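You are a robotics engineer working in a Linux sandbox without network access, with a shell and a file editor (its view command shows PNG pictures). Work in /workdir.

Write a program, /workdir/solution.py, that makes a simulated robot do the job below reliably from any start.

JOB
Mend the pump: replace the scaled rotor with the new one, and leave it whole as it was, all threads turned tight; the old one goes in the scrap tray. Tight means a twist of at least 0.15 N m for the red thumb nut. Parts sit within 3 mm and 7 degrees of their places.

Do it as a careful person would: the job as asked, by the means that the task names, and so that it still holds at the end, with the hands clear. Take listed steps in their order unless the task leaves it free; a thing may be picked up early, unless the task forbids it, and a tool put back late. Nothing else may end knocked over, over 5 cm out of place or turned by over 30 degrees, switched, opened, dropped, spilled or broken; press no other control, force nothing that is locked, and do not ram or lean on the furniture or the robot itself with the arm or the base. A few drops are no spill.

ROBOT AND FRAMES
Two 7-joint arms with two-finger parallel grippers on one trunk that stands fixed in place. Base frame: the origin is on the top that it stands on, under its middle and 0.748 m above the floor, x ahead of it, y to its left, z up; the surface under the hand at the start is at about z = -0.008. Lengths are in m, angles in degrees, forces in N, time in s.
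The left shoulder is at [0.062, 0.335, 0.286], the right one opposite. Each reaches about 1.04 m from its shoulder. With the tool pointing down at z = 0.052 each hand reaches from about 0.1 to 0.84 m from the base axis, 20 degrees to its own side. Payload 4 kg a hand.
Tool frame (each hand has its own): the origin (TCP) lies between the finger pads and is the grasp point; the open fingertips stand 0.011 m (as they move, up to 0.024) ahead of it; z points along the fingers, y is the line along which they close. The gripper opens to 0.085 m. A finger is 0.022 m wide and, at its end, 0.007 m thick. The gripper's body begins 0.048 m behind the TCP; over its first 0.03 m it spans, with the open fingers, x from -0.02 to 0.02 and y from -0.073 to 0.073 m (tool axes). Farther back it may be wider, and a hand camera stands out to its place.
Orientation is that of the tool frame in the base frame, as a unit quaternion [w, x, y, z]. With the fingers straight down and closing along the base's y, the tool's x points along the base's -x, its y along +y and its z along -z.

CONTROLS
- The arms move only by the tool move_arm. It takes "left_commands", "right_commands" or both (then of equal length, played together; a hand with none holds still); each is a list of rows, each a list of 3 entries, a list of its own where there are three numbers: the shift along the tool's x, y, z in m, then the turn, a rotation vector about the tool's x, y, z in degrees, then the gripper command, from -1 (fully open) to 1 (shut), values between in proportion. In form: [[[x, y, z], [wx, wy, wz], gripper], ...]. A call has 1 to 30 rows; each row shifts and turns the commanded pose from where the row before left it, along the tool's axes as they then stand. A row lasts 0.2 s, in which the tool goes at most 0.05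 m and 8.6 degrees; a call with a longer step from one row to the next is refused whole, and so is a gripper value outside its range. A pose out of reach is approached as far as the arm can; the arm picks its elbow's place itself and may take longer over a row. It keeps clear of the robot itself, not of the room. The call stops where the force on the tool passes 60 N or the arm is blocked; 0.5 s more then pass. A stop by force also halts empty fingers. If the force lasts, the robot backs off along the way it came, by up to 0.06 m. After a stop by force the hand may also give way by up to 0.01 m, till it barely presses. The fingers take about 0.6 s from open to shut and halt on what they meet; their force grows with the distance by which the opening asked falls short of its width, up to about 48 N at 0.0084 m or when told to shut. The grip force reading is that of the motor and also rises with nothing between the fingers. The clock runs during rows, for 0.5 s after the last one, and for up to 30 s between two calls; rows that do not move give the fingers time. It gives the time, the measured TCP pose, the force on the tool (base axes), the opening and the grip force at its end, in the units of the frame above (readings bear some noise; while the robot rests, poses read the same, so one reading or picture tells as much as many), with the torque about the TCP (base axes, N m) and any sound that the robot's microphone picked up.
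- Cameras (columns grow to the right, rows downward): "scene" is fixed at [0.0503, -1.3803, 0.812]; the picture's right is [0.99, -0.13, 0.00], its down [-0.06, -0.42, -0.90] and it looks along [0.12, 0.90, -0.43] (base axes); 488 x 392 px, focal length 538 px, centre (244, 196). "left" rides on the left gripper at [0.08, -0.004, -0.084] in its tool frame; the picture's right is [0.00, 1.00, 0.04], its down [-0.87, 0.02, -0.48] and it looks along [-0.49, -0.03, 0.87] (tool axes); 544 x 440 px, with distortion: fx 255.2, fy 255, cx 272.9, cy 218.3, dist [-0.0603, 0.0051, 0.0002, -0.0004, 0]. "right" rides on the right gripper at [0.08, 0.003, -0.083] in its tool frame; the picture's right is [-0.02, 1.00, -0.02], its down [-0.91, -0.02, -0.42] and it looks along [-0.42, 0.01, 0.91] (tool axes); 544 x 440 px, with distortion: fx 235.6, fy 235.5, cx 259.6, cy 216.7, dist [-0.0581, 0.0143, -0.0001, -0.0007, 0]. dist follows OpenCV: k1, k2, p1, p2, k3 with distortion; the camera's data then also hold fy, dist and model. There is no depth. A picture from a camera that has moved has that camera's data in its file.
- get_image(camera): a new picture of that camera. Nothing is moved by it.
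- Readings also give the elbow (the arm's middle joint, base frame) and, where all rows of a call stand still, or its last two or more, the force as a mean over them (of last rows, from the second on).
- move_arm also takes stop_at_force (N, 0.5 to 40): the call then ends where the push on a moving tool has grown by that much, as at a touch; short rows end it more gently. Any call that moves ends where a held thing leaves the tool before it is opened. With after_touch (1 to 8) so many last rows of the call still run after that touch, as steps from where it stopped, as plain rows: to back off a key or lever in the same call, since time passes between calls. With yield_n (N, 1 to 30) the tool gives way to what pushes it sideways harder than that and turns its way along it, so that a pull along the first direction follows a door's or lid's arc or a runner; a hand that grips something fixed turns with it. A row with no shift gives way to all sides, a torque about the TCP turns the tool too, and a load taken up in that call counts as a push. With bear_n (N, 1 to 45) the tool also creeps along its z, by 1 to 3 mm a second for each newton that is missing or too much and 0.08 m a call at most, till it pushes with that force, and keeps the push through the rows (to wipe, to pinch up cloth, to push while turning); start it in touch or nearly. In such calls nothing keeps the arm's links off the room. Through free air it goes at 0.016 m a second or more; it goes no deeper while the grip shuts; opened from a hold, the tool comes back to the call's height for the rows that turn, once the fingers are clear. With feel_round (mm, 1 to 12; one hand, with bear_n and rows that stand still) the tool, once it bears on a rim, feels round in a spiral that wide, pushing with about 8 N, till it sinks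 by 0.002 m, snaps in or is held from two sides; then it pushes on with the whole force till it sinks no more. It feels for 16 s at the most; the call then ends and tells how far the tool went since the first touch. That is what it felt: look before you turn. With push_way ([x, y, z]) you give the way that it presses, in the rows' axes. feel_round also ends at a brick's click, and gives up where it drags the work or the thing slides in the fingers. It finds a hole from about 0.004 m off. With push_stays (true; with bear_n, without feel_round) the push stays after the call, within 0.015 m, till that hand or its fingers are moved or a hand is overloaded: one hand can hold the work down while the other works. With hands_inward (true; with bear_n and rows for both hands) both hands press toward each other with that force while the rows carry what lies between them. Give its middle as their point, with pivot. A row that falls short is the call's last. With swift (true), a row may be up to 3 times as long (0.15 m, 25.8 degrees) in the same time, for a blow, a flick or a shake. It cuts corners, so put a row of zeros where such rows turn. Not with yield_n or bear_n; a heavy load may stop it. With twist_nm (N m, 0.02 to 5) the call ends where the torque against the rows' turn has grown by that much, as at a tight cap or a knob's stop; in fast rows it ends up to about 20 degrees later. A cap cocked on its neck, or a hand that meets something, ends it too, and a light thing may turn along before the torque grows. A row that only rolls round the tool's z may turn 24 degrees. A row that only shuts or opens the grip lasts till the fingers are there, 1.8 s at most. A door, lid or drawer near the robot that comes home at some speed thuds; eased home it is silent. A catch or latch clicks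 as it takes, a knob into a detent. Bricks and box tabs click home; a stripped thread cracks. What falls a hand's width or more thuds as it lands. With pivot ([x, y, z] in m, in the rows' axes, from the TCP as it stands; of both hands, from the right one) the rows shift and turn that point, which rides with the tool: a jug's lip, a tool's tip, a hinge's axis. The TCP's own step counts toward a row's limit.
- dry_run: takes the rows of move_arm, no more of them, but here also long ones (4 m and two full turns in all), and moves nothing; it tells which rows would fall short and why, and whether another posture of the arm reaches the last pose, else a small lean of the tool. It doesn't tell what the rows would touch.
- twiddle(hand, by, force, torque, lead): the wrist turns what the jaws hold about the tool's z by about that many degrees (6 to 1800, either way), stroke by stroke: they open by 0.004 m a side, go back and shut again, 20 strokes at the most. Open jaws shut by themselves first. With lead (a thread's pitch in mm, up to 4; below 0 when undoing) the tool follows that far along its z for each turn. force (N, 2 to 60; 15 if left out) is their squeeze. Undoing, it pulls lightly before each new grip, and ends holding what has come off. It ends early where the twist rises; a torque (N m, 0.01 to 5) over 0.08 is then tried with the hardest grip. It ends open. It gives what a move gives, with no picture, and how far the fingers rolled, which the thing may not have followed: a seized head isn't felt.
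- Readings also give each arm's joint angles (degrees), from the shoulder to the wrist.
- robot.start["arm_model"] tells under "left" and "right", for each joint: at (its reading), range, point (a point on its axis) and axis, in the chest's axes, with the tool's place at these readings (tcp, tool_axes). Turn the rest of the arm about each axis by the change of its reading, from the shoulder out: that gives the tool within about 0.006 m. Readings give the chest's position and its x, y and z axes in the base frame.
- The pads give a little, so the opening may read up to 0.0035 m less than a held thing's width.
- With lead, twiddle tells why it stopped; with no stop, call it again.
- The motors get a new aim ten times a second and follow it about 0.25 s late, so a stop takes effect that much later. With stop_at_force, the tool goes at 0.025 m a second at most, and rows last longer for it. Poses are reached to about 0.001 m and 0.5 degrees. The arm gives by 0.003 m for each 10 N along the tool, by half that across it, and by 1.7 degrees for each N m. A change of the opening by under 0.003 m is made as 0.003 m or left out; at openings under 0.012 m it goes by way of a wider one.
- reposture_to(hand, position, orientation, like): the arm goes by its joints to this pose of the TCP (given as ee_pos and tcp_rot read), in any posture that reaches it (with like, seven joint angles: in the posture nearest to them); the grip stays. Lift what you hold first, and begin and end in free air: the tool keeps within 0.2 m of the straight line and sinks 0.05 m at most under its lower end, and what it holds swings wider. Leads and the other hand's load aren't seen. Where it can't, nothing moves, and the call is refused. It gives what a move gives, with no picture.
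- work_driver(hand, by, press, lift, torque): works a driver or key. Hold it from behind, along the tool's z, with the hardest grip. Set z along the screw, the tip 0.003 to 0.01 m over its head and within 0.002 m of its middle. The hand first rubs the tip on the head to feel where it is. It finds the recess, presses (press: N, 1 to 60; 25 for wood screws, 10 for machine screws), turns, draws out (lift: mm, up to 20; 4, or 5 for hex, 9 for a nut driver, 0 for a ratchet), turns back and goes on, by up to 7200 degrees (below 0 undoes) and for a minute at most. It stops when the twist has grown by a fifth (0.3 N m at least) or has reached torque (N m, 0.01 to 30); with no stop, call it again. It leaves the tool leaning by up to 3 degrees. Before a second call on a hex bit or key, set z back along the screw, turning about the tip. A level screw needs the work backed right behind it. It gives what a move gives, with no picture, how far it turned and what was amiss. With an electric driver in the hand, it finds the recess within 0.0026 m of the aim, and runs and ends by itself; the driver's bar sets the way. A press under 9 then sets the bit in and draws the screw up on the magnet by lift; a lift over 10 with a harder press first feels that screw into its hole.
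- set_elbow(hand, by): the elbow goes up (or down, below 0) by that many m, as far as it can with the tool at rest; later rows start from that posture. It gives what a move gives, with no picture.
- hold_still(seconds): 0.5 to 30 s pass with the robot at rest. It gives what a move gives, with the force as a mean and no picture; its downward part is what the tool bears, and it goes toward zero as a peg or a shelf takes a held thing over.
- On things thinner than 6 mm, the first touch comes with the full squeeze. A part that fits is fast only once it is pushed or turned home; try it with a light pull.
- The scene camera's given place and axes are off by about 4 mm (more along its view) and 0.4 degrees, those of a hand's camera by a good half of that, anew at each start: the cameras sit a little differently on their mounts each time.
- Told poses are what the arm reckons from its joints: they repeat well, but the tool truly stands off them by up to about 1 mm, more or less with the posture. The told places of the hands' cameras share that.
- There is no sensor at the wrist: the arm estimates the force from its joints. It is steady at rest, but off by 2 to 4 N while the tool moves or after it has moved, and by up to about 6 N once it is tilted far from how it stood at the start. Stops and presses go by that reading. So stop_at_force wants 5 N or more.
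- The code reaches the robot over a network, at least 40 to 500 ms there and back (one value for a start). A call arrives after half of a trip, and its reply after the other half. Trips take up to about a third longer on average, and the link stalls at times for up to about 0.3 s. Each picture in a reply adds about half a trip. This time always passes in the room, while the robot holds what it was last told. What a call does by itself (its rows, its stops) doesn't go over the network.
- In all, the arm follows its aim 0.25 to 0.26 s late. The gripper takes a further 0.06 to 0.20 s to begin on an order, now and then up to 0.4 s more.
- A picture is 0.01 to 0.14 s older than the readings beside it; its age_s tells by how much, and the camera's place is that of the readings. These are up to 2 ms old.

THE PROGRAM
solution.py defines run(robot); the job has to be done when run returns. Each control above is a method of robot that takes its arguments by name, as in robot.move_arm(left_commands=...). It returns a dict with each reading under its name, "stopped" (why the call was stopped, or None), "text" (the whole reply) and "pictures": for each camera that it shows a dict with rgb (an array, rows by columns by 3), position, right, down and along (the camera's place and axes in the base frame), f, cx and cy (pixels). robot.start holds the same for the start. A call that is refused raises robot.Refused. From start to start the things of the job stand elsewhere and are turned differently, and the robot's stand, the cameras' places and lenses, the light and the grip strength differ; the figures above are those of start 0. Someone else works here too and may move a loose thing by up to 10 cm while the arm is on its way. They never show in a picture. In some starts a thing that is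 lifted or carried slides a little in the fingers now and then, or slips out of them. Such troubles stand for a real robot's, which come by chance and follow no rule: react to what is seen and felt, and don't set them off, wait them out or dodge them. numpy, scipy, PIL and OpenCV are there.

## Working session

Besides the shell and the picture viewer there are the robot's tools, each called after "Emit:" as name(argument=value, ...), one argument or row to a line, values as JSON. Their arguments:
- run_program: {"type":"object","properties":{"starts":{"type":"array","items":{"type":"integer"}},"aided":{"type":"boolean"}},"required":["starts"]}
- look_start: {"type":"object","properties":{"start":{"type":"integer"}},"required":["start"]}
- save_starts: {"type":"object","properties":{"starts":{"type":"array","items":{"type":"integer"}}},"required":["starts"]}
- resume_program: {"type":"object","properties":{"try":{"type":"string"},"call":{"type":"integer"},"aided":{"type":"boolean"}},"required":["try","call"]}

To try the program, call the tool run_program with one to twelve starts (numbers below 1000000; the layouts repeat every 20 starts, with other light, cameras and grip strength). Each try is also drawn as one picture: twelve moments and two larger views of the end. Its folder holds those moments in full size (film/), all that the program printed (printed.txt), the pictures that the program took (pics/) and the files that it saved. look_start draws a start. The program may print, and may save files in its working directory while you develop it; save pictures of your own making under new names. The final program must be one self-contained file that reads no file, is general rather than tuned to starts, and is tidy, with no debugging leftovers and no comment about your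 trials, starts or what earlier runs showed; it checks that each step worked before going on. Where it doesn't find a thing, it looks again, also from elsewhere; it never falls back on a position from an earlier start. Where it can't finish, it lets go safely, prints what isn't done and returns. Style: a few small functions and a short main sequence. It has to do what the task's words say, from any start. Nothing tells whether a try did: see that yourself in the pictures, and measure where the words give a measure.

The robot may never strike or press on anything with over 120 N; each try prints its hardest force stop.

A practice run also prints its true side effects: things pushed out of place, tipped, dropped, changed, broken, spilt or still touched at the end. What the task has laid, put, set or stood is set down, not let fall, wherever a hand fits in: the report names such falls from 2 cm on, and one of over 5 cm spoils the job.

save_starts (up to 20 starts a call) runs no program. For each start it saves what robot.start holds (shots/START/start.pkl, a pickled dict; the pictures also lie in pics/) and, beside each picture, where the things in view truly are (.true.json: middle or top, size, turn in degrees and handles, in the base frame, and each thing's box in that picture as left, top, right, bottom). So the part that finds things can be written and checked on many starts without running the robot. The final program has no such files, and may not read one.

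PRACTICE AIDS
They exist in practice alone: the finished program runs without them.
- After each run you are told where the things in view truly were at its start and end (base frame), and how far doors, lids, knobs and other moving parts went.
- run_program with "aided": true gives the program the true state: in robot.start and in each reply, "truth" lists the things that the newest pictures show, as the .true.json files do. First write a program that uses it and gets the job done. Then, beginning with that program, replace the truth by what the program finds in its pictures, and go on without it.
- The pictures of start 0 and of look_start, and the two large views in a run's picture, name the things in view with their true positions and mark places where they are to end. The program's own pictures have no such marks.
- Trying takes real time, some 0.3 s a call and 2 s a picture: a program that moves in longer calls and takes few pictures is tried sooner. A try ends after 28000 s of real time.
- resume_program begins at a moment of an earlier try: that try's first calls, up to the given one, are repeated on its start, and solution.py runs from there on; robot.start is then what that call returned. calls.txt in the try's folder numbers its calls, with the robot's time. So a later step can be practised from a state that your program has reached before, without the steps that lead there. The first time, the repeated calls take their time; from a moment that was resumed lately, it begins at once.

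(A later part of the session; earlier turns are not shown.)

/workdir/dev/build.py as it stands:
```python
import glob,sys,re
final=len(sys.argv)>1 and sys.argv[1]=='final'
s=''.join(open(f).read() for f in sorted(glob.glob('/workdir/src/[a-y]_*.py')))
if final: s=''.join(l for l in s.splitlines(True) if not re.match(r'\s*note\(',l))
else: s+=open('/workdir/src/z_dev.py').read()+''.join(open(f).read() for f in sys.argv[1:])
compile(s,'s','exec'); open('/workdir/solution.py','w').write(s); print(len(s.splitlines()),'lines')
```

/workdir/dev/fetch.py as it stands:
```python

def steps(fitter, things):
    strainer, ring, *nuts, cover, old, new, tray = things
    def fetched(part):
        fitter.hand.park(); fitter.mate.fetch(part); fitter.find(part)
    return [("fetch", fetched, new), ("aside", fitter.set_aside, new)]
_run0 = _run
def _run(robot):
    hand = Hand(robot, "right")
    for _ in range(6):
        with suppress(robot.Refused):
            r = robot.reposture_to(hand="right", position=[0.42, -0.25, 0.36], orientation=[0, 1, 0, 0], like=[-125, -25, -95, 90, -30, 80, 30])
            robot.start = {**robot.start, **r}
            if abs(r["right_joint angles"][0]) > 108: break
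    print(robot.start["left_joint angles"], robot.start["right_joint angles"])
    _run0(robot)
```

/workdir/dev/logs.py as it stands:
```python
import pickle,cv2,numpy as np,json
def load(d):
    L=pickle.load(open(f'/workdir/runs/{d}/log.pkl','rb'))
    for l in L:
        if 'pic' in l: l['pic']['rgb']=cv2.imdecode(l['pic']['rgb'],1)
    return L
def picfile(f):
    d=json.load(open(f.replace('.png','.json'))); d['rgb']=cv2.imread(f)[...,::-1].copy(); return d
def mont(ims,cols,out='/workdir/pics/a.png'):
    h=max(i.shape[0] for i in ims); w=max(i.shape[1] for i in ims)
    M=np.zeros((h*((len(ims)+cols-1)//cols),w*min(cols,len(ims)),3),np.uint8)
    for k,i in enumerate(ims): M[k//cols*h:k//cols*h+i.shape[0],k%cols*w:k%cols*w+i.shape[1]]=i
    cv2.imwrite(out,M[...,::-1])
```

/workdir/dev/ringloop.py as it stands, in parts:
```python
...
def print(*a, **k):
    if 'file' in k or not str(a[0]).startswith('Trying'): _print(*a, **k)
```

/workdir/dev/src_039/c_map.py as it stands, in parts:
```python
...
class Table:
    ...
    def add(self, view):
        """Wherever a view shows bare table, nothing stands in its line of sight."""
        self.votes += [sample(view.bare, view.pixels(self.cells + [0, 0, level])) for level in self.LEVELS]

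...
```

```bash
cd /workdir && cut -c1-210 runs/049_start122/out.txt | sed 's/lag \[[^]]*\] //; s/ tz [^ ]*//' | head -45; python dev/build.py dev/fetch.py
```

```text
    .3 820.6 3 LEFT [0.3919 0.038  0.1446] f [ 0.6 -0.7  0.4] gap 0.0184 q [ 175  -61   92  102   62   82 -138] !! left hand out of reach, approached as far as the arm can: row 1 (row 1:
#4 hold new rotor 0.11 [-0.  -0.1 -0.3] 74.5 ERR [-1.   0.1  0.6] yaw 22 tilt 75
#4 plan new rotor [(15.9, 75, 18, 75)] 
    .5 822.4 12 LEFT [0.3909 0.0379 0.1445] f [ 0.3 -0.6  0.6] gap 0.0184 q [ 175  -61   92  103   62   82 -139] !! left hand out of reach, approached as far as the arm can: row 1 (row 1
    .6 824.7 8 LEFT [0.3892 0.0386 0.3605] f [ 0.1 -1.1  0.6] gap 0.0184 q [ 175  -42   86   77   43  102 -123]
#6 REFUSED reposture_to it found no way there; nothing moved 
#6 REFUSED reposture_to it found no way there; nothing moved 
#6 REFUSED reposture_to it found no way there; nothing moved 
#6 REFUSED reposture_to it found no way there; nothing moved 
    .7 829.0 14 LEFT [0.5246 0.3264 0.6156] f [ 0.5 -1.5 -0.4] gap 0.0184 q [124 -26  68  55  52 102 -28]
    .8 837.4 0 LEFT hand=left like=[0, 10, 0, 50, 0, 90, 0] [0.5247 0.3267 0.6154] f [ 2.5 -1.7 -1.7] gap 0.0184 q [139  -5 136  54   4  90   0]
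#8 REFUSED reposture_to it found no way there; nothing moved 
#8 REFUSED reposture_to it found no way there; nothing moved 
#8 REFUSED reposture_to it found no way there; nothing moved 
#9 hold new rotor 0.02 [-0.4 -0.   0.1] 107.4 ERR [ 0.5  0.7 -0.2] yaw -10 tilt 108
#9 plan new rotor [(19.2, 75, 18, 75)] 
    .10 844.6 23 LEFT [0.4053 0.0059 0.1938] f [-0.6  0.4  0.2] gap 0.0184 q [175 -55  93  97  56  78  -5] !! left hand out of reach, approached as far as the arm can: row 19 (row 19: joi
    .11 846.4 7 LEFT [0.4052 0.0069 0.3386] f [0.8 1.  0.3] gap 0.0184 q [176 -43  89  79  44  93   5] !! left hand out of reach, approached as far as the arm can: row 5 (row 5: joint 1 
#11 REFUSED reposture_to it found no way there; nothing moved 
#11 REFUSED reposture_to it found no way there; nothing moved 
#11 REFUSED reposture_to it found no way there; nothing moved 
#11 REFUSED reposture_to it found no way there; nothing moved 
    .12 850.8 15 LEFT [0.5238 0.3271 0.6157] f [ 0.8 -1.4 -0.5] gap 0.0184 q [119 -20  76  55  40  97 -21]
#12 REFUSED reposture_to it found no way there; nothing moved 
#12 REFUSED reposture_to it found no way there; nothing moved 
#12 REFUSED reposture_to it found no way there; nothing moved 
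#12 REFUSED reposture_to it found no way there; nothing moved 
#13 hold new rotor 0.01 [-3.5  0.1  3.8] 107.1 ERR [-0.9  0.9 -4.5] yaw -10 tilt 108
#13 plan new rotor [(19.4, 75, 18, 75)] 
    .14 857.4 23 LEFT [0.4193 0.0192 0.1608] f [ 0.5  1.2 -0.3] gap 0.0184 q [175 -61  92  98  62  82  -1] !! left hand out of reach, approached as far as the arm can: row 20 (row 20: jo
    .15 859.7 7 LEFT [0.4209 0.0194 0.3099] f [ 0.2  1.  -0.7] gap 0.0184 q [175 -46  91  81  46  92  12] !! left hand out of reach, approached as far as the arm can: row 4 (row 4: joint 1
#15 REFUSED reposture_to it found no way there; nothing moved 
#15 REFUSED reposture_to it found no way there; nothing moved 
#15 REFUSED reposture_to it found no way there; nothing moved 
#15 REFUSED reposture_to it found no way there; nothing moved 
    .16 864.2 15 LEFT [0.5248 0.3269 0.6155] f [ 1.9 -1.1  0.2] gap 0.0184 q [119 -20  79  54  38  96 -20]
#16 REFUSED reposture_to it found no way there; nothing moved 
#16 REFUSED reposture_to it found no way there; nothing moved 
#16 REFUSED reposture_to it found no way there; nothing moved 
#16 REFUSED reposture_to it found no way there; nothing moved 
#17 hold new rotor 0.03 [-0.4  0.1  0.3] 107.4 ERR [-0.2  0.7 -0.3] yaw -10 tilt 108
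#17 plan new rotor [(19.4, 75, 18, 75)] 
    .18 872.4 25 LEFT [ 0.2989 -0.1184  0.126 ] f [-0.1  0.4  0.2] gap 0.0184 q [ 88  43  45  90 -33  61 -27]
    .19 874.5 7 LEFT [ 0.296  -0.1174  0.043 ] f [ 0.6 -0.2  0.6] gap 0.0184 q [ 86  50  39  94 -38  50 -23]
#20 hold new rotor 0.08 [-0.1  0.  -0.3] 75.1 ERR [-0.3  0.3  1.1] yaw 22 tilt 75
1429 lines
```

Emit:
run_program(
  starts=[122,39,7,19,30,14],
  aided=true,
)

```text
start 122: the program ran to its end; ended at 260 s after 101 calls; force stops 0; side effects: none; picture: runs/050_start122/film.png
truly, at the start (base frame, m): new rotor middle [0.277, 0.37, 0.019], turned 5.0 degrees; pump strainer middle [0.329, 0.065, 0.063], turned -93.0 degrees; scrap tray top [0.326, -0.281, -0.002], turned -96.0 degrees; pump leaflet middle [0.571, -0.055, 0.119], turned -104.0 degrees; scrap tray middle [0.326, -0.281, 0.006], turned -96.0 degrees; rotor stand middle [0.286, 0.289, 0.005], turned -160.0 degrees; black stand middle [0.481, -0.412, 0.005], turned -152.0 degrees
truly, at the end (base frame, m): new rotor middle [0.224, 0.124, 0.019], turned -138.0 degrees; pump strainer middle [0.329, 0.065, 0.063], turned -93.0 degrees; scrap tray top [0.326, -0.281, -0.002], turned -96.0 degrees
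[121.7, -38.6, 76.5, 89.7, 37.8, 98.4, 137.9] [-112.4, -26.3, -91.4, 86.9, -26.1, 92.0, 20.1]

start 39: the program ran to its end; ended at 180 s after 82 calls; force stops 0; side effects: none; picture: runs/050_start39/film.png
truly, at the start (base frame, m): new rotor middle [0.426, 0.213, 0.02], turned -18.0 degrees; pump strainer middle [0.288, 0.067, 0.064], turned -89.0 degrees; scrap tray top [0.297, -0.103, -0.001], turned -79.0 degrees; pump leaflet middle [0.563, -0.064, 0.126], turned -90.0 degrees; scrap tray middle [0.297, -0.103, 0.007], turned -79.0 degrees; rotor stand middle [0.324, 0.256, 0.005], turned 141.0 degrees; black stand middle [0.511, -0.394, 0.005], turned 157.0 degrees
truly, at the end (base frame, m): new rotor middle [0.379, 0.156, 0.02], turned -14.0 degrees; pump cover middle [0.288, 0.067, 0.063], turned -89.0 degrees; pump strainer middle [0.288, 0.067, 0.064], turned -89.0 degrees; scrap tray top [0.297, -0.103, -0.001], turned -79.0 degrees
[122.1, -29.4, 87.8, 87.0, 29.6, 93.7, 147.5] [-112.6, -26.1, -91.8, 86.8, -26.0, 92.1, 19.8]

start 7: the program ran to its end; ended at 186 s after 82 calls; force stops 0; side effects: none; picture: runs/050_start7/film.png
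truly, at the start (base frame, m): new rotor middle [0.2, 0.254, 0.025], turned -171.0 degrees; pump strainer middle [0.304, 0.086, 0.073], turned -95.0 degrees; scrap tray top [0.21, -0.265, 0.002], turned -119.0 degrees; pump leaflet middle [0.554, 0.085, 0.13], turned -80.0 degrees; rotor stand middle [0.31, 0.259, 0.009], turned -172.0 degrees; scrap tray middle [0.21, -0.265, 0.01], turned -119.0 degrees
truly, at the end (base frame, m): new rotor middle [0.349, -0.049, 0.025], turned -155.0 degrees; pump strainer middle [0.304, 0.086, 0.073], turned -95.0 degrees; scrap tray top [0.21, -0.265, 0.002], turned -119.0 degrees
[-50.4, 38.1, -94.6, 88.6, 38.0, 93.8, 137.6] [-112.6, -26.5, -91.1, 86.8, -26.4, 92.4, 20.3]

start 19: the program ran to its end; ended at 321 s after 111 calls; force stops 0; side effects: none; picture: runs/050_start19/film.png
truly, at the start (base frame, m): new rotor middle [0.426, 0.213, 0.02], turned -18.0 degrees; pump strainer middle [0.288, 0.067, 0.064], turned -89.0 degrees; scrap tray top [0.297, -0.103, -0.001], turned -79.0 degrees; pump leaflet middle [0.563, -0.064, 0.126], turned -90.0 degrees; scrap tray middle [0.297, -0.103, 0.007], turned -79.0 degrees; rotor stand middle [0.324, 0.256, 0.005], turned 141.0 degrees
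truly, at the end (base frame, m): new rotor middle [0.378, 0.156, 0.02], turned -14.0 degrees; pump cover middle [0.288, 0.067, 0.063], turned -89.0 degrees; filter ring middle [0.288, 0.067, 0.067], turned -89.0 degrees; pump strainer middle [0.288, 0.067, 0.064], turned -89.0 degrees; scrap tray top [0.297, -0.103, -0.001], turned -79.0 degrees
[38.2, 31.3, 73.5, 84.3, -29.9, 86.4, -145.2] [-112.7, -26.2, -91.7, 86.8, -26.0, 92.2, 19.6]
Trying again, as the new rotor slipped out of the fingers.

start 30: the program ran to its end; ended at 166 s after 78 calls; force stops 0; side effects: none; picture: runs/050_start30/film.png
truly, at the start (base frame, m): new rotor middle [0.268, 0.187, 0.024], turned 68.0 degrees; pump strainer middle [0.239, 0.047, 0.065], turned -87.0 degrees; scrap tray top [0.368, -0.209, 0.004], turned -70.0 degrees; pump leaflet middle [0.558, -0.093, 0.131], turned -92.0 degrees; scrap tray middle [0.368, -0.209, 0.012], turned -70.0 degrees; rotor stand middle [0.164, 0.265, 0.01], turned -143.0 degrees
truly, at the end (base frame, m): new rotor middle [0.314, -0.043, 0.024], turned 18.0 degrees; pump strainer middle [0.239, 0.047, 0.065], turned -87.0 degrees; scrap tray top [0.368, -0.209, 0.004], turned -70.0 degrees
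[-43.2, 27.5, -92.1, 87.4, 27.3, 93.1, 132.6] [-112.6, -26.0, -91.6, 87.0, -26.2, 92.0, 19.8]

start 14: the program ran to its end; ended at 260 s after 105 calls; force stops 0; side effects: none; picture: runs/050_start14/film.png
truly, at the start (base frame, m): new rotor middle [0.345, 0.064, 0.02], turned -96.0 degrees; pump strainer middle [0.235, 0.106, 0.062], turned -97.0 degrees; scrap tray top [0.27, -0.208, -0.001], turned -108.0 degrees; pump leaflet middle [0.596, 0.042, 0.121], turned -85.0 degrees; rotor stand middle [0.289, 0.309, 0.006], turned 121.0 degrees; scrap tray middle [0.27, -0.208, 0.007], turned -108.0 degrees; black stand middle [0.359, -0.378, 0.006], turned 177.0 degrees
truly, at the end (base frame, m): new rotor middle [0.37, 0.061, 0.02], turned 0.0 degrees; pump cover middle [0.235, 0.106, 0.061], turned -97.0 degrees; filter ring middle [0.235, 0.106, 0.064], turned -97.0 degrees; red thumb nut middle [0.239, 0.14, 0.064], turned -94.0 degrees; red thumb nut middle [0.231, 0.071, 0.063], turned 49.0 degrees; pump strainer middle [0.235, 0.106, 0.062], turned -97.0 degrees; scrap tray top [0.27, -0.208, -0.001], turned -108.0 degrees
[-40.5, 35.7, -78.8, 92.5, 35.4, 81.4, 138.0] [-112.2, -26.1, -91.1, 87.1, -26.2, 91.8, 20.0]
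Trying again, as the new rotor is not where it was.
```

```bash
cd /workdir && grep -H 'TROUBLE\|REFUSED\|like=\|DONE\|FAILED\|out of reach' runs/050_*/out.txt | sed 's/runs.050_start//; s/.out.txt//; s/lag \[[^]]*\] f \[[^]]*\]//; s/ tz [^ ]*//' | cut -c1-170 | uniq; cp dev/final_039.py solution.py
```

```text
122:    .1 6.8 0 hand=right like=[-125, -25, -95, 90, -30, 80, 30] [ 0.4202 -0.25    0.3598]  gap 0.0852 q [-112  -26  -91   87  -26   92   20]
122:    .5 21.4 0 hand=right like=[0, 10, 0, 50, 0, 90, 0] [ 0.5218 -0.3358  0.6151]  gap 0.0852 q [-5  4 -4 53  0 90  1]
122:    .48 156.8 8 [0.2763 0.2784 0.3313]  gap 0.0196 q [ 70  60   6   2  -6 117 -90] !! right hand out of reach, approached as far as the arm can: row 6 (row 6: joint 4
122:    .49 162.3 0 hand=right like=[0, 10, 0, 50, 0, 90, 0] [ 0.5221 -0.3358  0.6155]  gap 0.0196 q [ 3  4  6 54 -2 90  2]
122:    .52 171.3 0 LEFT hand=left like=[0, 10, 0, 50, 0, 90, 0] [0.5247 0.3266 0.6151]  gap 0.0852 q [ 3  4  3 53  0 89  0]
122:#101 DONE  
14:    .1 6.7 0 hand=right like=[-125, -25, -95, 90, -30, 80, 30] [ 0.4201 -0.25    0.3597]  gap 0.0851 q [-112  -26  -91   87  -26   92   20]
14:    .5 20.9 0 hand=right like=[0, 10, 0, 50, 0, 90, 0] [ 0.5216 -0.335   0.6165]  gap 0.0851 q [-4  4 -3 53  0 90  1]
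14:#62 TROUBLE the new rotor is not where it was 
14:    .103 258.3 0 hand=right like=[0, 10, 0, 50, 0, 90, 0] [ 0.5216 -0.3352  0.6161]  gap 0.0851 q [ 6  4  8 54 -2 90  2]
14:#105 DONE  
19:    .1 6.9 0 hand=right like=[-125, -25, -95, 90, -30, 80, 30] [ 0.4203 -0.2499  0.3601]  gap 0.0853 q [-113  -26  -92   87  -26   92   20]
19:    .5 22.7 0 hand=right like=[0, 10, 0, 50, 0, 90, 0] [ 0.5217 -0.3347  0.6158]  gap 0.0853 q [-8  4 -8 53  0 90  0]
19:#48 TROUBLE the new rotor slipped out of the fingers 
19:    .64 223.5 7 [0.4108 0.2167 0.3218]  gap 0.0853 q [ 56  61 -29   3  28 116 -91] !! right hand out of reach, approached as far as the arm can: row 5 (row 5: joint 4,
19:    .65 229.3 0 hand=right like=[0, 10, 0, 50, 0, 90, 0] [ 0.5218 -0.3352  0.6157]  gap 0.0853 q [-3  4 -2 53  0 90  1]
19:#111 DONE  
30:    .1 6.8 0 hand=right like=[-125, -25, -95, 90, -30, 80, 30] [ 0.42   -0.2499  0.3599]  gap 0.0851 q [-113  -26  -92   87  -26   92   20]
30:    .5 20.7 0 hand=right like=[0, 10, 0, 50, 0, 90, 0] [ 0.522  -0.3354  0.615 ]  gap 0.0851 q [-5  4 -4 54  0 89  1]
30:#78 DONE  
39:    .1 7.0 0 hand=right like=[-125, -25, -95, 90, -30, 80, 30] [ 0.4202 -0.2497  0.3599]  gap 0.0852 q [-113  -26  -92   87  -26   92   20]
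39:    .5 20.9 0 hand=right like=[0, 10, 0, 50, 0, 90, 0] [ 0.5207 -0.3357  0.6157]  gap 0.0852 q [-4  4 -3 54 -1 90  1]
39:    .35 107.9 0 LEFT hand=left like=[0, 10, 0, 50, 0, 90, 0] [0.5248 0.3272 0.6155]  gap 0.0852 q [ 3  4  3 53  0 90  0]
39:#82 DONE  
7:    .1 7.3 0 hand=right like=[-125, -25, -95, 90, -30, 80, 30] [ 0.42 -0.25  0.36]  gap 0.0852 q [-113  -26  -91   87  -26   92   20]
7:    .5 21.4 0 hand=right like=[0, 10, 0, 50, 0, 90, 0] [ 0.5229 -0.3342  0.616 ]  gap 0.0852 q [-4  4 -3 53  0 90  0]
7:    .56 144.8 8 LEFT [ 0.338  -0.0673  0.3176]  gap 0.0852 q [ 49  46 -15  41   7 118  -8] !! left hand out of reach, approached as far as the arm can: row 5 (row 5: jo
7:    .57 147.8 0 LEFT hand=left like=[0, 10, 0, 50, 0, 90, 0] [0.5155 0.3333 0.616 ]  gap 0.0852 q [ 2  3  3 55 -1 89  1]
7:#82 DONE  
```

```bash
cd /workdir && python dev/build.py final && cp solution.py dev/final_051.py && cp -r src dev/src_051 && grep -n "note(\|truth\|open(\|pickle" solution.py; awk 'length>120' solution.py | wc -l
```

```text
1353 lines
0
```

Emit:
run_program(
  starts=[124,125,126,127,128,129,130,131,132,133,134,135],
)

```text
start 124: the program ran to its end; ended at 1076 s after 699 calls; force stops 0; side effects: none; picture: runs/051_start124/film.png
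truly, at the start (base frame, m): pump strainer middle [0.305, 0.108, 0.06], turned -86.0 degrees; scrap tray top [0.294, -0.214, -0.002], turned -129.0 degrees; pump leaflet middle [0.634, -0.027, 0.12], turned -70.0 degrees; scrap tray middle [0.294, -0.214, 0.006], turned -129.0 degrees; rotor stand middle [0.197, 0.311, 0.004], turned -139.0 degrees
truly, at the end (base frame, m): pump strainer middle [0.305, 0.108, 0.06], turned -86.0 degrees; scaled rotor middle [0.296, -0.215, 0.022], turned -130.0 degrees; scrap tray top [0.294, -0.214, -0.002], turned -129.0 degrees
Thumb nut tight at 0.44 N m.
Thumb nut tight at 0.28 N m.

start 125: the program ran to its end; ended at 1704 s after 824 calls; force stops 0; side effects: none; picture: runs/051_start125/film.png
truly, at the start (base frame, m): new rotor middle [0.174, 0.18, 0.026], turned 92.0 degrees; pump strainer middle [0.25, 0.065, 0.074], turned -90.0 degrees; scrap tray top [0.118, -0.16, 0.002], turned -97.0 degrees; pump leaflet middle [0.483, -0.007, 0.14], turned -87.0 degrees; rotor stand middle [0.16, 0.287, 0.01], turned 146.0 degrees; black stand middle [0.428, -0.372, 0.01], turned -162.0 degrees
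truly, at the end (base frame, m): pump strainer middle [0.25, 0.065, 0.074], turned -90.0 degrees; scaled rotor middle [0.115, -0.16, 0.03], turned -143.0 degrees; scrap tray top [0.118, -0.16, 0.002], turned -97.0 degrees
Trying again, as the strainer slipped out of the fingers.
Trying again, as the thumb nut is not where it was.
Thumb nut tight at 0.34 N m.
Thumb nut tight at 0.38 N m.

start 126: the program ran to its end; ended at 1557 s after 754 calls; force stops 0; side effects: none; picture: runs/051_start126/film.png
truly, at the start (base frame, m): new rotor middle [0.186, 0.145, 0.018], turned -2.0 degrees; pump strainer middle [0.268, 0.146, 0.062], turned -92.0 degrees; scrap tray top [0.192, -0.119, -0.003], turned -86.0 degrees; pump leaflet middle [0.498, 0.196, 0.121], turned -80.0 degrees; rotor stand middle [0.256, 0.371, 0.003], turned 160.0 degrees; scrap tray middle [0.192, -0.119, 0.005], turned -86.0 degrees; black stand middle [0.411, -0.275, 0.003], turned 118.0 degrees
truly, at the end (base frame, m): pump strainer middle [0.268, 0.146, 0.062], turned -92.0 degrees; scaled rotor middle [0.193, -0.12, 0.022], turned -101.0 degrees; scrap tray top [0.192, -0.119, -0.003], turned -86.0 degrees
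Thumb nut tight at 0.42 N m.
Thumb nut tight at 0.34 N m.

start 127: the program ran to its end; ended at 1602 s after 813 calls; force stops 0; side effects: none; picture: runs/051_start127/film.png
truly, at the start (base frame, m): new rotor middle [0.2, 0.254, 0.025], turned -171.0 degrees; pump strainer middle [0.304, 0.086, 0.073], turned -95.0 degrees; scrap tray top [0.21, -0.265, 0.002], turned -119.0 degrees; pump leaflet middle [0.554, 0.085, 0.13], turned -80.0 degrees; rotor stand middle [0.31, 0.259, 0.009], turned -172.0 degrees; scrap tray middle [0.21, -0.265, 0.01], turned -119.0 degrees
truly, at the end (base frame, m): new rotor middle [0.304, 0.087, 0.043], turned -95.0 degrees; pump strainer middle [0.304, 0.086, 0.073], turned -95.0 degrees; scaled rotor middle [0.213, -0.265, 0.029], turned 145.0 degrees; scrap tray top [0.21, -0.265, 0.002], turned -119.0 degrees
Trying again, as the scaled rotor slipped out of the fingers.
Thumb nut tight at 0.39 N m.
Thumb nut tight at 0.36 N m.

start 128: the program ran to its end; ended at 1459 s after 867 calls; force stops 0; side effects: none; picture: runs/051_start128/film.png
truly, at the start (base frame, m): new rotor middle [0.18, 0.152, 0.015], turned -10.0 degrees; pump strainer middle [0.276, 0.112, 0.058], turned -85.0 degrees; scrap tray top [0.207, -0.235, -0.006], turned -116.0 degrees; pump leaflet middle [0.671, 0.104, 0.118], turned -80.0 degrees; black stand middle [0.529, -0.239, 0.0], turned 145.0 degrees; scrap tray middle [0.207, -0.235, 0.002], turned -116.0 degrees; rotor stand middle [0.198, 0.329, 0.0], turned 164.0 degrees
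truly, at the end (base frame, m): pump strainer middle [0.276, 0.112, 0.058], turned -85.0 degrees; scaled rotor middle [0.208, -0.234, 0.019], turned -146.0 degrees; scrap tray top [0.207, -0.235, -0.006], turned -116.0 degrees
Thumb nut tight at 0.34 N m.
Thumb nut tight at 0.32 N m.

start 129: the program ran to its end; ended at 1283 s after 758 calls; force stops 0; side effects: none; picture: runs/051_start129/film.png
truly, at the start (base frame, m): new rotor middle [0.329, 0.073, 0.022], turned 34.0 degrees; pump strainer middle [0.243, 0.189, 0.069], turned -85.0 degrees; scrap tray top [0.302, -0.119, -0.001], turned -114.0 degrees; pump leaflet middle [0.593, 0.079, 0.12], turned -64.0 degrees; scrap tray middle [0.302, -0.119, 0.007], turned -114.0 degrees; black stand middle [0.524, -0.144, 0.007], turned 177.0 degrees; rotor stand middle [0.16, 0.43, 0.007], turned -159.0 degrees
truly, at the end (base frame, m): new rotor middle [0.243, 0.189, 0.04], turned 96.0 degrees; pump strainer middle [0.243, 0.189, 0.069], turned -85.0 degrees; scaled rotor middle [0.301, -0.118, 0.026], turned -114.0 degrees; scrap tray top [0.302, -0.119, -0.001], turned -114.0 degrees
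Trying again, as the cover is not where it was.
Thumb nut tight at 0.54 N m.
Thumb nut tight at 0.32 N m.

start 130: the program ran to its end; ended at 1574 s after 777 calls; force stops 0; side effects: none; picture: runs/051_start130/film.png
truly, at the start (base frame, m): new rotor middle [0.268, 0.187, 0.024], turned 68.0 degrees; pump strainer middle [0.239, 0.047, 0.065], turned -87.0 degrees; scrap tray top [0.368, -0.209, 0.004], turned -70.0 degrees; pump leaflet middle [0.558, -0.093, 0.131], turned -92.0 degrees; scrap tray middle [0.368, -0.209, 0.012], turned -70.0 degrees; black stand middle [0.429, -0.366, 0.01], turned 172.0 degrees; rotor stand middle [0.164, 0.265, 0.01], turned -143.0 degrees
truly, at the end (base frame, m): new rotor middle [0.239, 0.047, 0.04], turned 94.0 degrees; pump strainer middle [0.239, 0.047, 0.065], turned -87.0 degrees; scaled rotor middle [0.366, -0.208, 0.027], turned -122.0 degrees; scrap tray top [0.368, -0.209, 0.004], turned -70.0 degrees
Trying again, as the filter ring is not in the fingers as it was.
Trying again, as the cover slipped out of the fingers.
Thumb nut tight at 0.36 N m.
Thumb nut tight at 0.56 N m.

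start 131: the program ran to its end; ended at 1279 s after 819 calls; force stops 0; side effects: none; picture: runs/051_start131/film.png
truly, at the start (base frame, m): new rotor middle [0.111, 0.149, 0.019], turned 12.0 degrees; pump strainer middle [0.204, 0.035, 0.061], turned -89.0 degrees; scrap tray top [0.197, -0.183, -0.001], turned -77.0 degrees; pump leaflet middle [0.523, -0.058, 0.125], turned -88.0 degrees; scrap tray middle [0.197, -0.183, 0.007], turned -77.0 degrees; rotor stand middle [0.146, 0.228, 0.005], turned 173.0 degrees
truly, at the end (base frame, m): pump strainer middle [0.204, 0.035, 0.061], turned -89.0 degrees; scaled rotor middle [0.198, -0.183, 0.023], turned -167.0 degrees; scrap tray top [0.197, -0.183, -0.001], turned -77.0 degrees
Thumb nut tight at 0.36 N m.
Thumb nut tight at 0.31 N m.
Trying again, as the filter ring did not come along.

start 132: the program ran to its end; ended at 1161 s after 697 calls; force stops 0; side effects: none; picture: runs/051_start132/film.png
truly, at the start (base frame, m): new rotor middle [0.558, 0.093, 0.022], turned -113.0 degrees; pump cover middle [0.49, -0.003, 0.064], turned 179.0 degrees; pump strainer middle [0.49, -0.003, 0.065], turned 179.0 degrees; scrap tray top [0.265, 0.045, 0.002], turned -179.0 degrees; pump leaflet middle [0.385, -0.291, 0.123], turned 158.0 degrees; scrap tray middle [0.265, 0.045, 0.01], turned -179.0 degrees; rotor stand middle [0.714, 0.043, 0.008], turned 52.0 degrees
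truly, at the end (base frame, m): new rotor middle [0.49, -0.004, 0.039], turned -120.0 degrees; pump cover middle [0.491, -0.003, 0.064], turned 179.0 degrees; pump strainer middle [0.49, -0.003, 0.065], turned 179.0 degrees; scaled rotor middle [0.263, 0.045, 0.026], turned -151.0 degrees; scrap tray top [0.265, 0.045, 0.002], turned -179.0 degrees
Thumb nut tight at 0.42 N m.
Thumb nut tight at 0.47 N m.

start 133: the program ran to its end; ended at 1324 s after 787 calls; force stops 0; side effects: none; picture: runs/051_start133/film.png
truly, at the start (base frame, m): new rotor middle [0.374, 0.192, 0.023], turned -175.0 degrees; pump strainer middle [0.298, 0.125, 0.067], turned -89.0 degrees; scrap tray top [0.264, -0.166, 0.002], turned -126.0 degrees; pump leaflet middle [0.646, 0.179, 0.122], turned -104.0 degrees; scrap tray middle [0.264, -0.166, 0.01], turned -126.0 degrees; rotor stand middle [0.257, 0.351, 0.008], turned 19.0 degrees; black stand middle [0.571, -0.284, 0.008], turned -134.0 degrees
truly, at the end (base frame, m): new rotor middle [0.298, 0.124, 0.039], turned -88.0 degrees; pump strainer middle [0.298, 0.125, 0.067], turned -89.0 degrees; scaled rotor middle [0.263, -0.164, 0.027], turned -111.0 degrees; scrap tray top [0.264, -0.166, 0.002], turned -126.0 degrees
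Thumb nut tight at 0.39 N m.
Thumb nut tight at 0.38 N m.

start 134: the program ran to its end; ended at 1354 s after 817 calls; force stops 0; side effects: none; picture: runs/051_start134/film.png
truly, at the start (base frame, m): new rotor middle [0.345, 0.064, 0.02], turned -96.0 degrees; pump strainer middle [0.235, 0.106, 0.062], turned -97.0 degrees; scrap tray top [0.27, -0.208, -0.001], turned -108.0 degrees; pump leaflet middle [0.596, 0.042, 0.121], turned -85.0 degrees; scrap tray middle [0.27, -0.208, 0.007], turned -108.0 degrees; rotor stand middle [0.289, 0.309, 0.006], turned 121.0 degrees; black stand middle [0.359, -0.378, 0.006], turned 177.0 degrees
truly, at the end (base frame, m): new rotor middle [0.234, 0.106, 0.036], turned -36.0 degrees; pump strainer middle [0.235, 0.106, 0.062], turned -97.0 degrees; scaled rotor middle [0.271, -0.208, 0.023], turned -138.0 degrees; scrap tray top [0.27, -0.208, -0.001], turned -108.0 degrees
Thumb nut tight at 0.26 N m.
Thumb nut tight at 0.37 N m.

start 135: the program ran to its end; ended at 1387 s after 783 calls; force stops 0; side effects: none; picture: runs/051_start135/film.png
truly, at the start (base frame, m): new rotor middle [0.337, 0.158, 0.017], turned 171.0 degrees; pump strainer middle [0.291, 0.046, 0.061], turned -92.0 degrees; scrap tray top [0.182, -0.004, -0.004], turned -91.0 degrees; pump leaflet middle [0.533, 0.106, 0.122], turned -77.0 degrees; rotor stand middle [0.24, 0.264, 0.002], turned 163.0 degrees; black stand middle [0.535, -0.348, 0.002], turned 137.0 degrees; scrap tray middle [0.182, -0.004, 0.004], turned -91.0 degrees
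truly, at the end (base frame, m): new rotor middle [0.291, 0.047, 0.034], turned -92.0 degrees; pump strainer middle [0.291, 0.046, 0.061], turned -92.0 degrees; scaled rotor middle [0.183, -0.004, 0.021], turned -91.0 degrees; scrap tray top [0.182, -0.004, -0.004], turned -91.0 degrees
Trying again, as the cover is not where it was.
Thumb nut tight at 0.38 N m.
Thumb nut tight at 0.27 N m.
```

```bash
cd /workdir && cat > dev/inside.py <<'E'
import sys,glob,os,cv2,json,numpy as np
sys.path.insert(0,'dev')
from logs import mont
P={0:(.224,.139,.064),1:(.5,.039,.065),2:(.329,.065,.063),3:(.552,-.001,.064),4:(.305,.108,.06),5:(.25,.065,.074),6:(.268,.146,.062),7:(.304,.086,.073),8:(.276,.112,.058),9:(.243,.189,.069),10:(.239,.047,.065),11:(.204,.035,.061),12:(.49,-.003,.065),13:(.298,.125,.067),14:(.235,.106,.062),15:(.291,.046,.061),16:(.487,.028,.074),17:(.499,.043,.067),18:(.343,-.013,.068),19:(.288,.067,.064)}
ims=[]
for r in sorted(glob.glob(f'runs/{sys.argv[1]}_start*')):
    s=int(r.split('start')[1]); p=np.add(P[s%20],[0,0,.012])
    for f in sorted(glob.glob(r+'/pics/*_right.png'),key=lambda f:-int(os.path.basename(f).split('_')[0])):
        d=json.load(open(f.replace('.png','.json'))); v=p-d['position']; z=v@d['along']; x,y=v@d['right']/z,v@d['down']/z
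        if not(0.12<z<.2 and abs(x)<.15 and abs(y)<.25): continue
        b=cv2.imread(f); k=d['f']/z; c=(d['cx']+x*d['f'],d['cy']+y*d['f'])
        h=cv2.cvtColor(cv2.getRectSubPix(b,(int(.04*k),)*2,c),cv2.COLOR_BGR2HSV)
        if ((h[...,0]>8)&(h[...,0]<40)&(h[...,1]>90)&(h[...,2]>90)).mean()<.3: continue
        i=cv2.resize(cv2.getRectSubPix(b,(int(.11*k),int(.125*k)),(c[0],c[1]-.01*k)),(330,375),interpolation=cv2.INTER_CUBIC)[...,::-1].copy()
        cv2.putText(i,f'{s} {os.path.basename(f)[:-10]}',(5,20),0,.6,(255,255,0),2); ims.append(i); break
    else: print('none',s)
mont(ims,4,f'/workdir/pics/inside_{sys.argv[1]}.png')
E
python dev/inside.py 051
```

```text
(no output)
```

View /workdir/pics/inside_051.png

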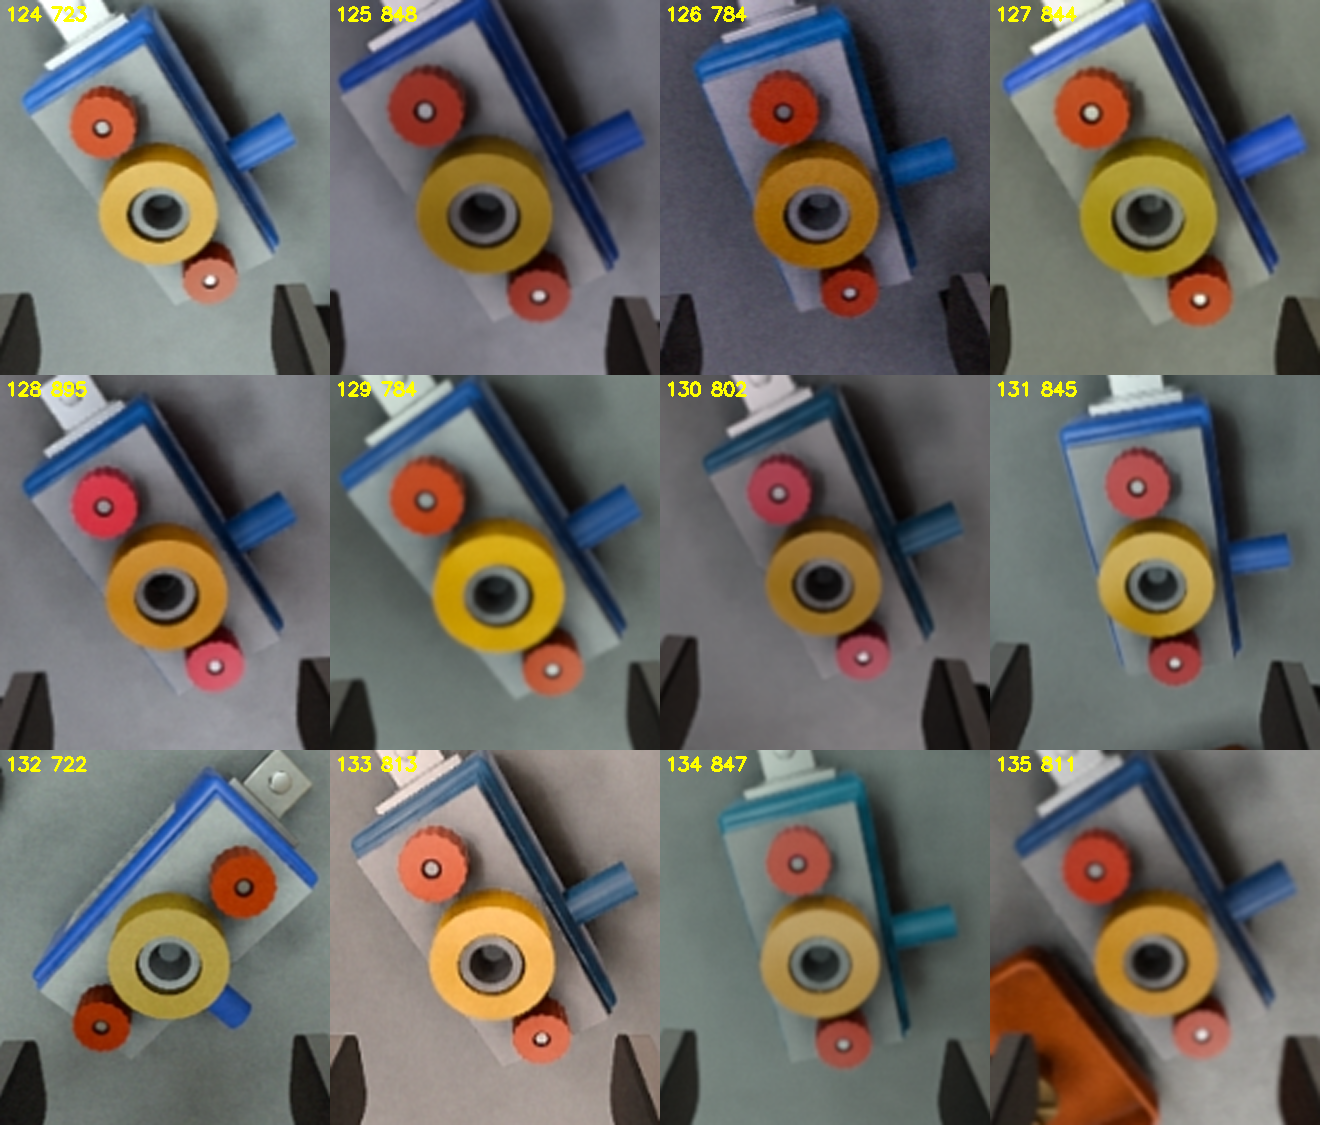

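Emit:
run_program(
  starts=[136,137,138,139,140,141,142,143],
)

```text
start 136: the program ran to its end; ended at 1285 s after 760 calls; force stops 0; side effects: none; picture: runs/052_start136/film.png
truly, at the start (base frame, m): new rotor middle [0.351, -0.1, 0.027], turned -142.0 degrees; pump cover middle [0.487, 0.028, 0.073], turned 4.0 degrees; pump strainer middle [0.487, 0.028, 0.074], turned 4.0 degrees; scrap tray top [0.653, 0.025, 0.003], turned 31.0 degrees; rotor stand middle [0.331, 0.045, 0.01], turned -31.0 degrees; scrap tray middle [0.653, 0.025, 0.011], turned 31.0 degrees; pump leaflet middle [0.559, 0.347, 0.122], turned 16.0 degrees
truly, at the end (base frame, m): new rotor middle [0.487, 0.028, 0.045], turned -176.0 degrees; pump cover middle [0.488, 0.028, 0.073], turned -176.0 degrees; pump strainer middle [0.487, 0.028, 0.074], turned 4.0 degrees; scaled rotor middle [0.652, 0.026, 0.03], turned 1.0 degrees; scrap tray top [0.653, 0.025, 0.003], turned 31.0 degrees
Trying again, as the filter ring is not in the fingers as it was.
Trying again, as the filter ring is not where it was.
Trying again, as the cover is not where it was.
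Trying again, as the cover did not come to rest in its place.
Thumb nut tight at 0.48 N m.
Thumb nut tight at 0.43 N m.

start 137: the program ran to its end; ended at 1530 s after 834 calls; force stops 0; side effects: none; picture: runs/052_start137/film.png
truly, at the start (base frame, m): new rotor middle [0.672, 0.063, 0.024], turned -120.0 degrees; pump cover middle [0.499, 0.043, 0.066], turned 7.0 degrees; pump strainer middle [0.499, 0.043, 0.067], turned 7.0 degrees; scrap tray top [0.8, -0.057, 0.003], turned 6.0 degrees; pump leaflet middle [0.545, 0.288, 0.127], turned 24.0 degrees; rotor stand middle [0.339, 0.026, 0.009], turned -128.0 degrees; black stand middle [0.833, 0.312, 0.009], turned -71.0 degrees
truly, at the end (base frame, m): new rotor middle [0.498, 0.043, 0.04], turned -112.0 degrees; pump cover middle [0.498, 0.044, 0.065], turned 7.0 degrees; pump strainer middle [0.499, 0.043, 0.067], turned 7.0 degrees; scaled rotor middle [0.802, -0.058, 0.027], turned -113.0 degrees; scrap tray top [0.8, -0.057, 0.003], turned 6.0 degrees
Thumb nut tight at 0.49 N m.
Thumb nut tight at 0.46 N m.

start 138: the program ran to its end; ended at 1320 s after 757 calls; force stops 0; side effects: none; picture: runs/052_start138/film.png
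truly, at the start (base frame, m): new rotor middle [0.223, 0.055, 0.021], turned 148.0 degrees; pump cover middle [0.343, -0.013, 0.067], turned 6.0 degrees; filter ring middle [0.343, -0.013, 0.071], turned 6.0 degrees; pump strainer middle [0.343, -0.013, 0.068], turned 6.0 degrees; scrap tray top [0.606, -0.049, -0.002], turned 38.0 degrees; pump leaflet middle [0.406, 0.284, 0.119], turned 19.0 degrees; scrap tray middle [0.606, -0.049, 0.007], turned 38.0 degrees; rotor stand middle [0.127, -0.029, 0.006], turned -45.0 degrees
truly, at the end (base frame, m): new rotor middle [0.343, -0.013, 0.039], turned 126.0 degrees; pump cover middle [0.342, -0.013, 0.067], turned 6.0 degrees; filter ring middle [0.343, -0.014, 0.071], turned 1.0 degrees; pump strainer middle [0.343, -0.013, 0.068], turned 6.0 degrees; scaled rotor middle [0.605, -0.048, 0.025], turned -6.0 degrees; scrap tray top [0.606, -0.049, -0.002], turned 38.0 degrees
Thumb nut tight at 0.36 N m.
Thumb nut tight at 0.47 N m.

start 139: the program ran to its end; ended at 1497 s after 739 calls; force stops 0; side effects: none; picture: runs/052_start139/film.png
truly, at the start (base frame, m): new rotor middle [0.426, 0.213, 0.02], turned -18.0 degrees; pump strainer middle [0.288, 0.067, 0.064], turned -89.0 degrees; scrap tray top [0.297, -0.103, -0.001], turned -79.0 degrees; pump leaflet middle [0.563, -0.064, 0.126], turned -90.0 degrees; scrap tray middle [0.297, -0.103, 0.007], turned -79.0 degrees; rotor stand middle [0.324, 0.256, 0.005], turned 141.0 degrees; black stand middle [0.511, -0.394, 0.005], turned 157.0 degrees
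truly, at the end (base frame, m): new rotor middle [0.289, 0.066, 0.037], turned 31.0 degrees; pump strainer middle [0.288, 0.067, 0.064], turned -89.0 degrees; scaled rotor middle [0.297, -0.104, 0.024], turned -108.0 degrees; scrap tray top [0.297, -0.103, -0.001], turned -79.0 degrees
Thumb nut tight at 0.32 N m.
Thumb nut tight at 0.27 N m.

start 140: the program ran to its end; ended at 1371 s after 805 calls; force stops 0; side effects: none; picture: runs/052_start140/film.png
truly, at the start (base frame, m): new rotor middle [0.306, 0.306, 0.018], turned -29.0 degrees; pump strainer middle [0.224, 0.139, 0.064], turned -93.0 degrees; scrap tray top [0.301, -0.157, -0.004], turned -106.0 degrees; pump leaflet middle [0.559, 0.195, 0.117], turned -73.0 degrees; rotor stand middle [0.233, 0.368, 0.003], turned -37.0 degrees; scrap tray middle [0.301, -0.157, 0.004], turned -106.0 degrees
truly, at the end (base frame, m): new rotor middle [0.224, 0.139, 0.035], turned 26.0 degrees; pump strainer middle [0.224, 0.139, 0.064], turned -93.0 degrees; scaled rotor middle [0.299, -0.156, 0.022], turned -123.0 degrees; scrap tray top [0.301, -0.156, -0.004], turned -106.0 degrees
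Thumb nut tight at 0.32 N m.
Thumb nut tight at 0.30 N m.

start 141: the program ran to its end; ended at 1562 s after 863 calls; force stops 0; side effects: none; picture: runs/052_start141/film.png
truly, at the start (base frame, m): new rotor middle [0.418, -0.077, 0.021], turned -25.0 degrees; pump cover middle [0.5, 0.039, 0.064], turned 5.0 degrees; filter ring middle [0.5, 0.039, 0.068], turned 5.0 degrees; pump strainer middle [0.5, 0.039, 0.065], turned 5.0 degrees; scrap tray top [0.756, -0.063, 0.0], turned 43.0 degrees; pump leaflet middle [0.539, 0.401, 0.126], turned -8.0 degrees; scrap tray middle [0.756, -0.063, 0.008], turned 43.0 degrees; rotor stand middle [0.265, 0.002, 0.007], turned -141.0 degrees
truly, at the end (base frame, m): new rotor middle [0.5, 0.038, 0.038], turned -55.0 degrees; pump cover middle [0.5, 0.038, 0.064], turned 6.0 degrees; pump strainer middle [0.5, 0.039, 0.065], turned 5.0 degrees; scaled rotor middle [0.758, -0.063, 0.025], turned -91.0 degrees; scrap tray top [0.756, -0.063, 0.0], turned 43.0 degrees
Trying again, as the new rotor is not where it was.
Thumb nut tight at 0.39 N m.
Thumb nut tight at 0.41 N m.

start 142: the program ran to its end; ended at 1383 s after 837 calls; force stops 0; side effects: none; picture: runs/052_start142/film.png
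truly, at the start (base frame, m): new rotor middle [0.277, 0.37, 0.019], turned 5.0 degrees; pump strainer middle [0.329, 0.065, 0.063], turned -93.0 degrees; scrap tray top [0.326, -0.281, -0.002], turned -96.0 degrees; pump leaflet middle [0.571, -0.055, 0.119], turned -104.0 degrees; scrap tray middle [0.326, -0.281, 0.006], turned -96.0 degrees; rotor stand middle [0.286, 0.289, 0.005], turned -160.0 degrees; black stand middle [0.481, -0.412, 0.005], turned -152.0 degrees
truly, at the end (base frame, m): pump strainer middle [0.329, 0.065, 0.063], turned -93.0 degrees; scaled rotor middle [0.327, -0.28, 0.023], turned -169.0 degrees; scrap tray top [0.326, -0.281, -0.002], turned -96.0 degrees
Thumb nut tight at 0.43 N m.
Thumb nut tight at 0.36 N m.

start 143: the program ran to its end; ended at 1244 s after 713 calls; force stops 0; side effects: none; picture: runs/052_start143/film.png
truly, at the start (base frame, m): new rotor middle [0.243, 0.091, 0.019], turned -77.0 degrees; pump cover middle [0.552, -0.001, 0.063], turned 7.0 degrees; pump strainer middle [0.552, -0.001, 0.064], turned 7.0 degrees; scrap tray top [0.711, -0.015, -0.003], turned 24.0 degrees; rotor stand middle [0.347, -0.082, 0.004], turned -39.0 degrees; pump leaflet middle [0.625, 0.261, 0.13], turned 17.0 degrees; scrap tray middle [0.711, -0.015, 0.005], turned 24.0 degrees
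truly, at the end (base frame, m): new rotor middle [0.553, -0.001, 0.036], turned -113.0 degrees; pump cover middle [0.552, 0.0, 0.063], turned 7.0 degrees; pump strainer middle [0.552, -0.001, 0.064], turned 7.0 degrees; scaled rotor middle [0.706, -0.012, 0.023], turned 7.0 degrees; scrap tray top [0.711, -0.015, -0.003], turned 24.0 degrees
Thumb nut tight at 0.51 N m.
Thumb nut tight at 0.49 N m.
```

```bash
cd /workdir && python dev/inside.py 052
```

```text
(no output)
```

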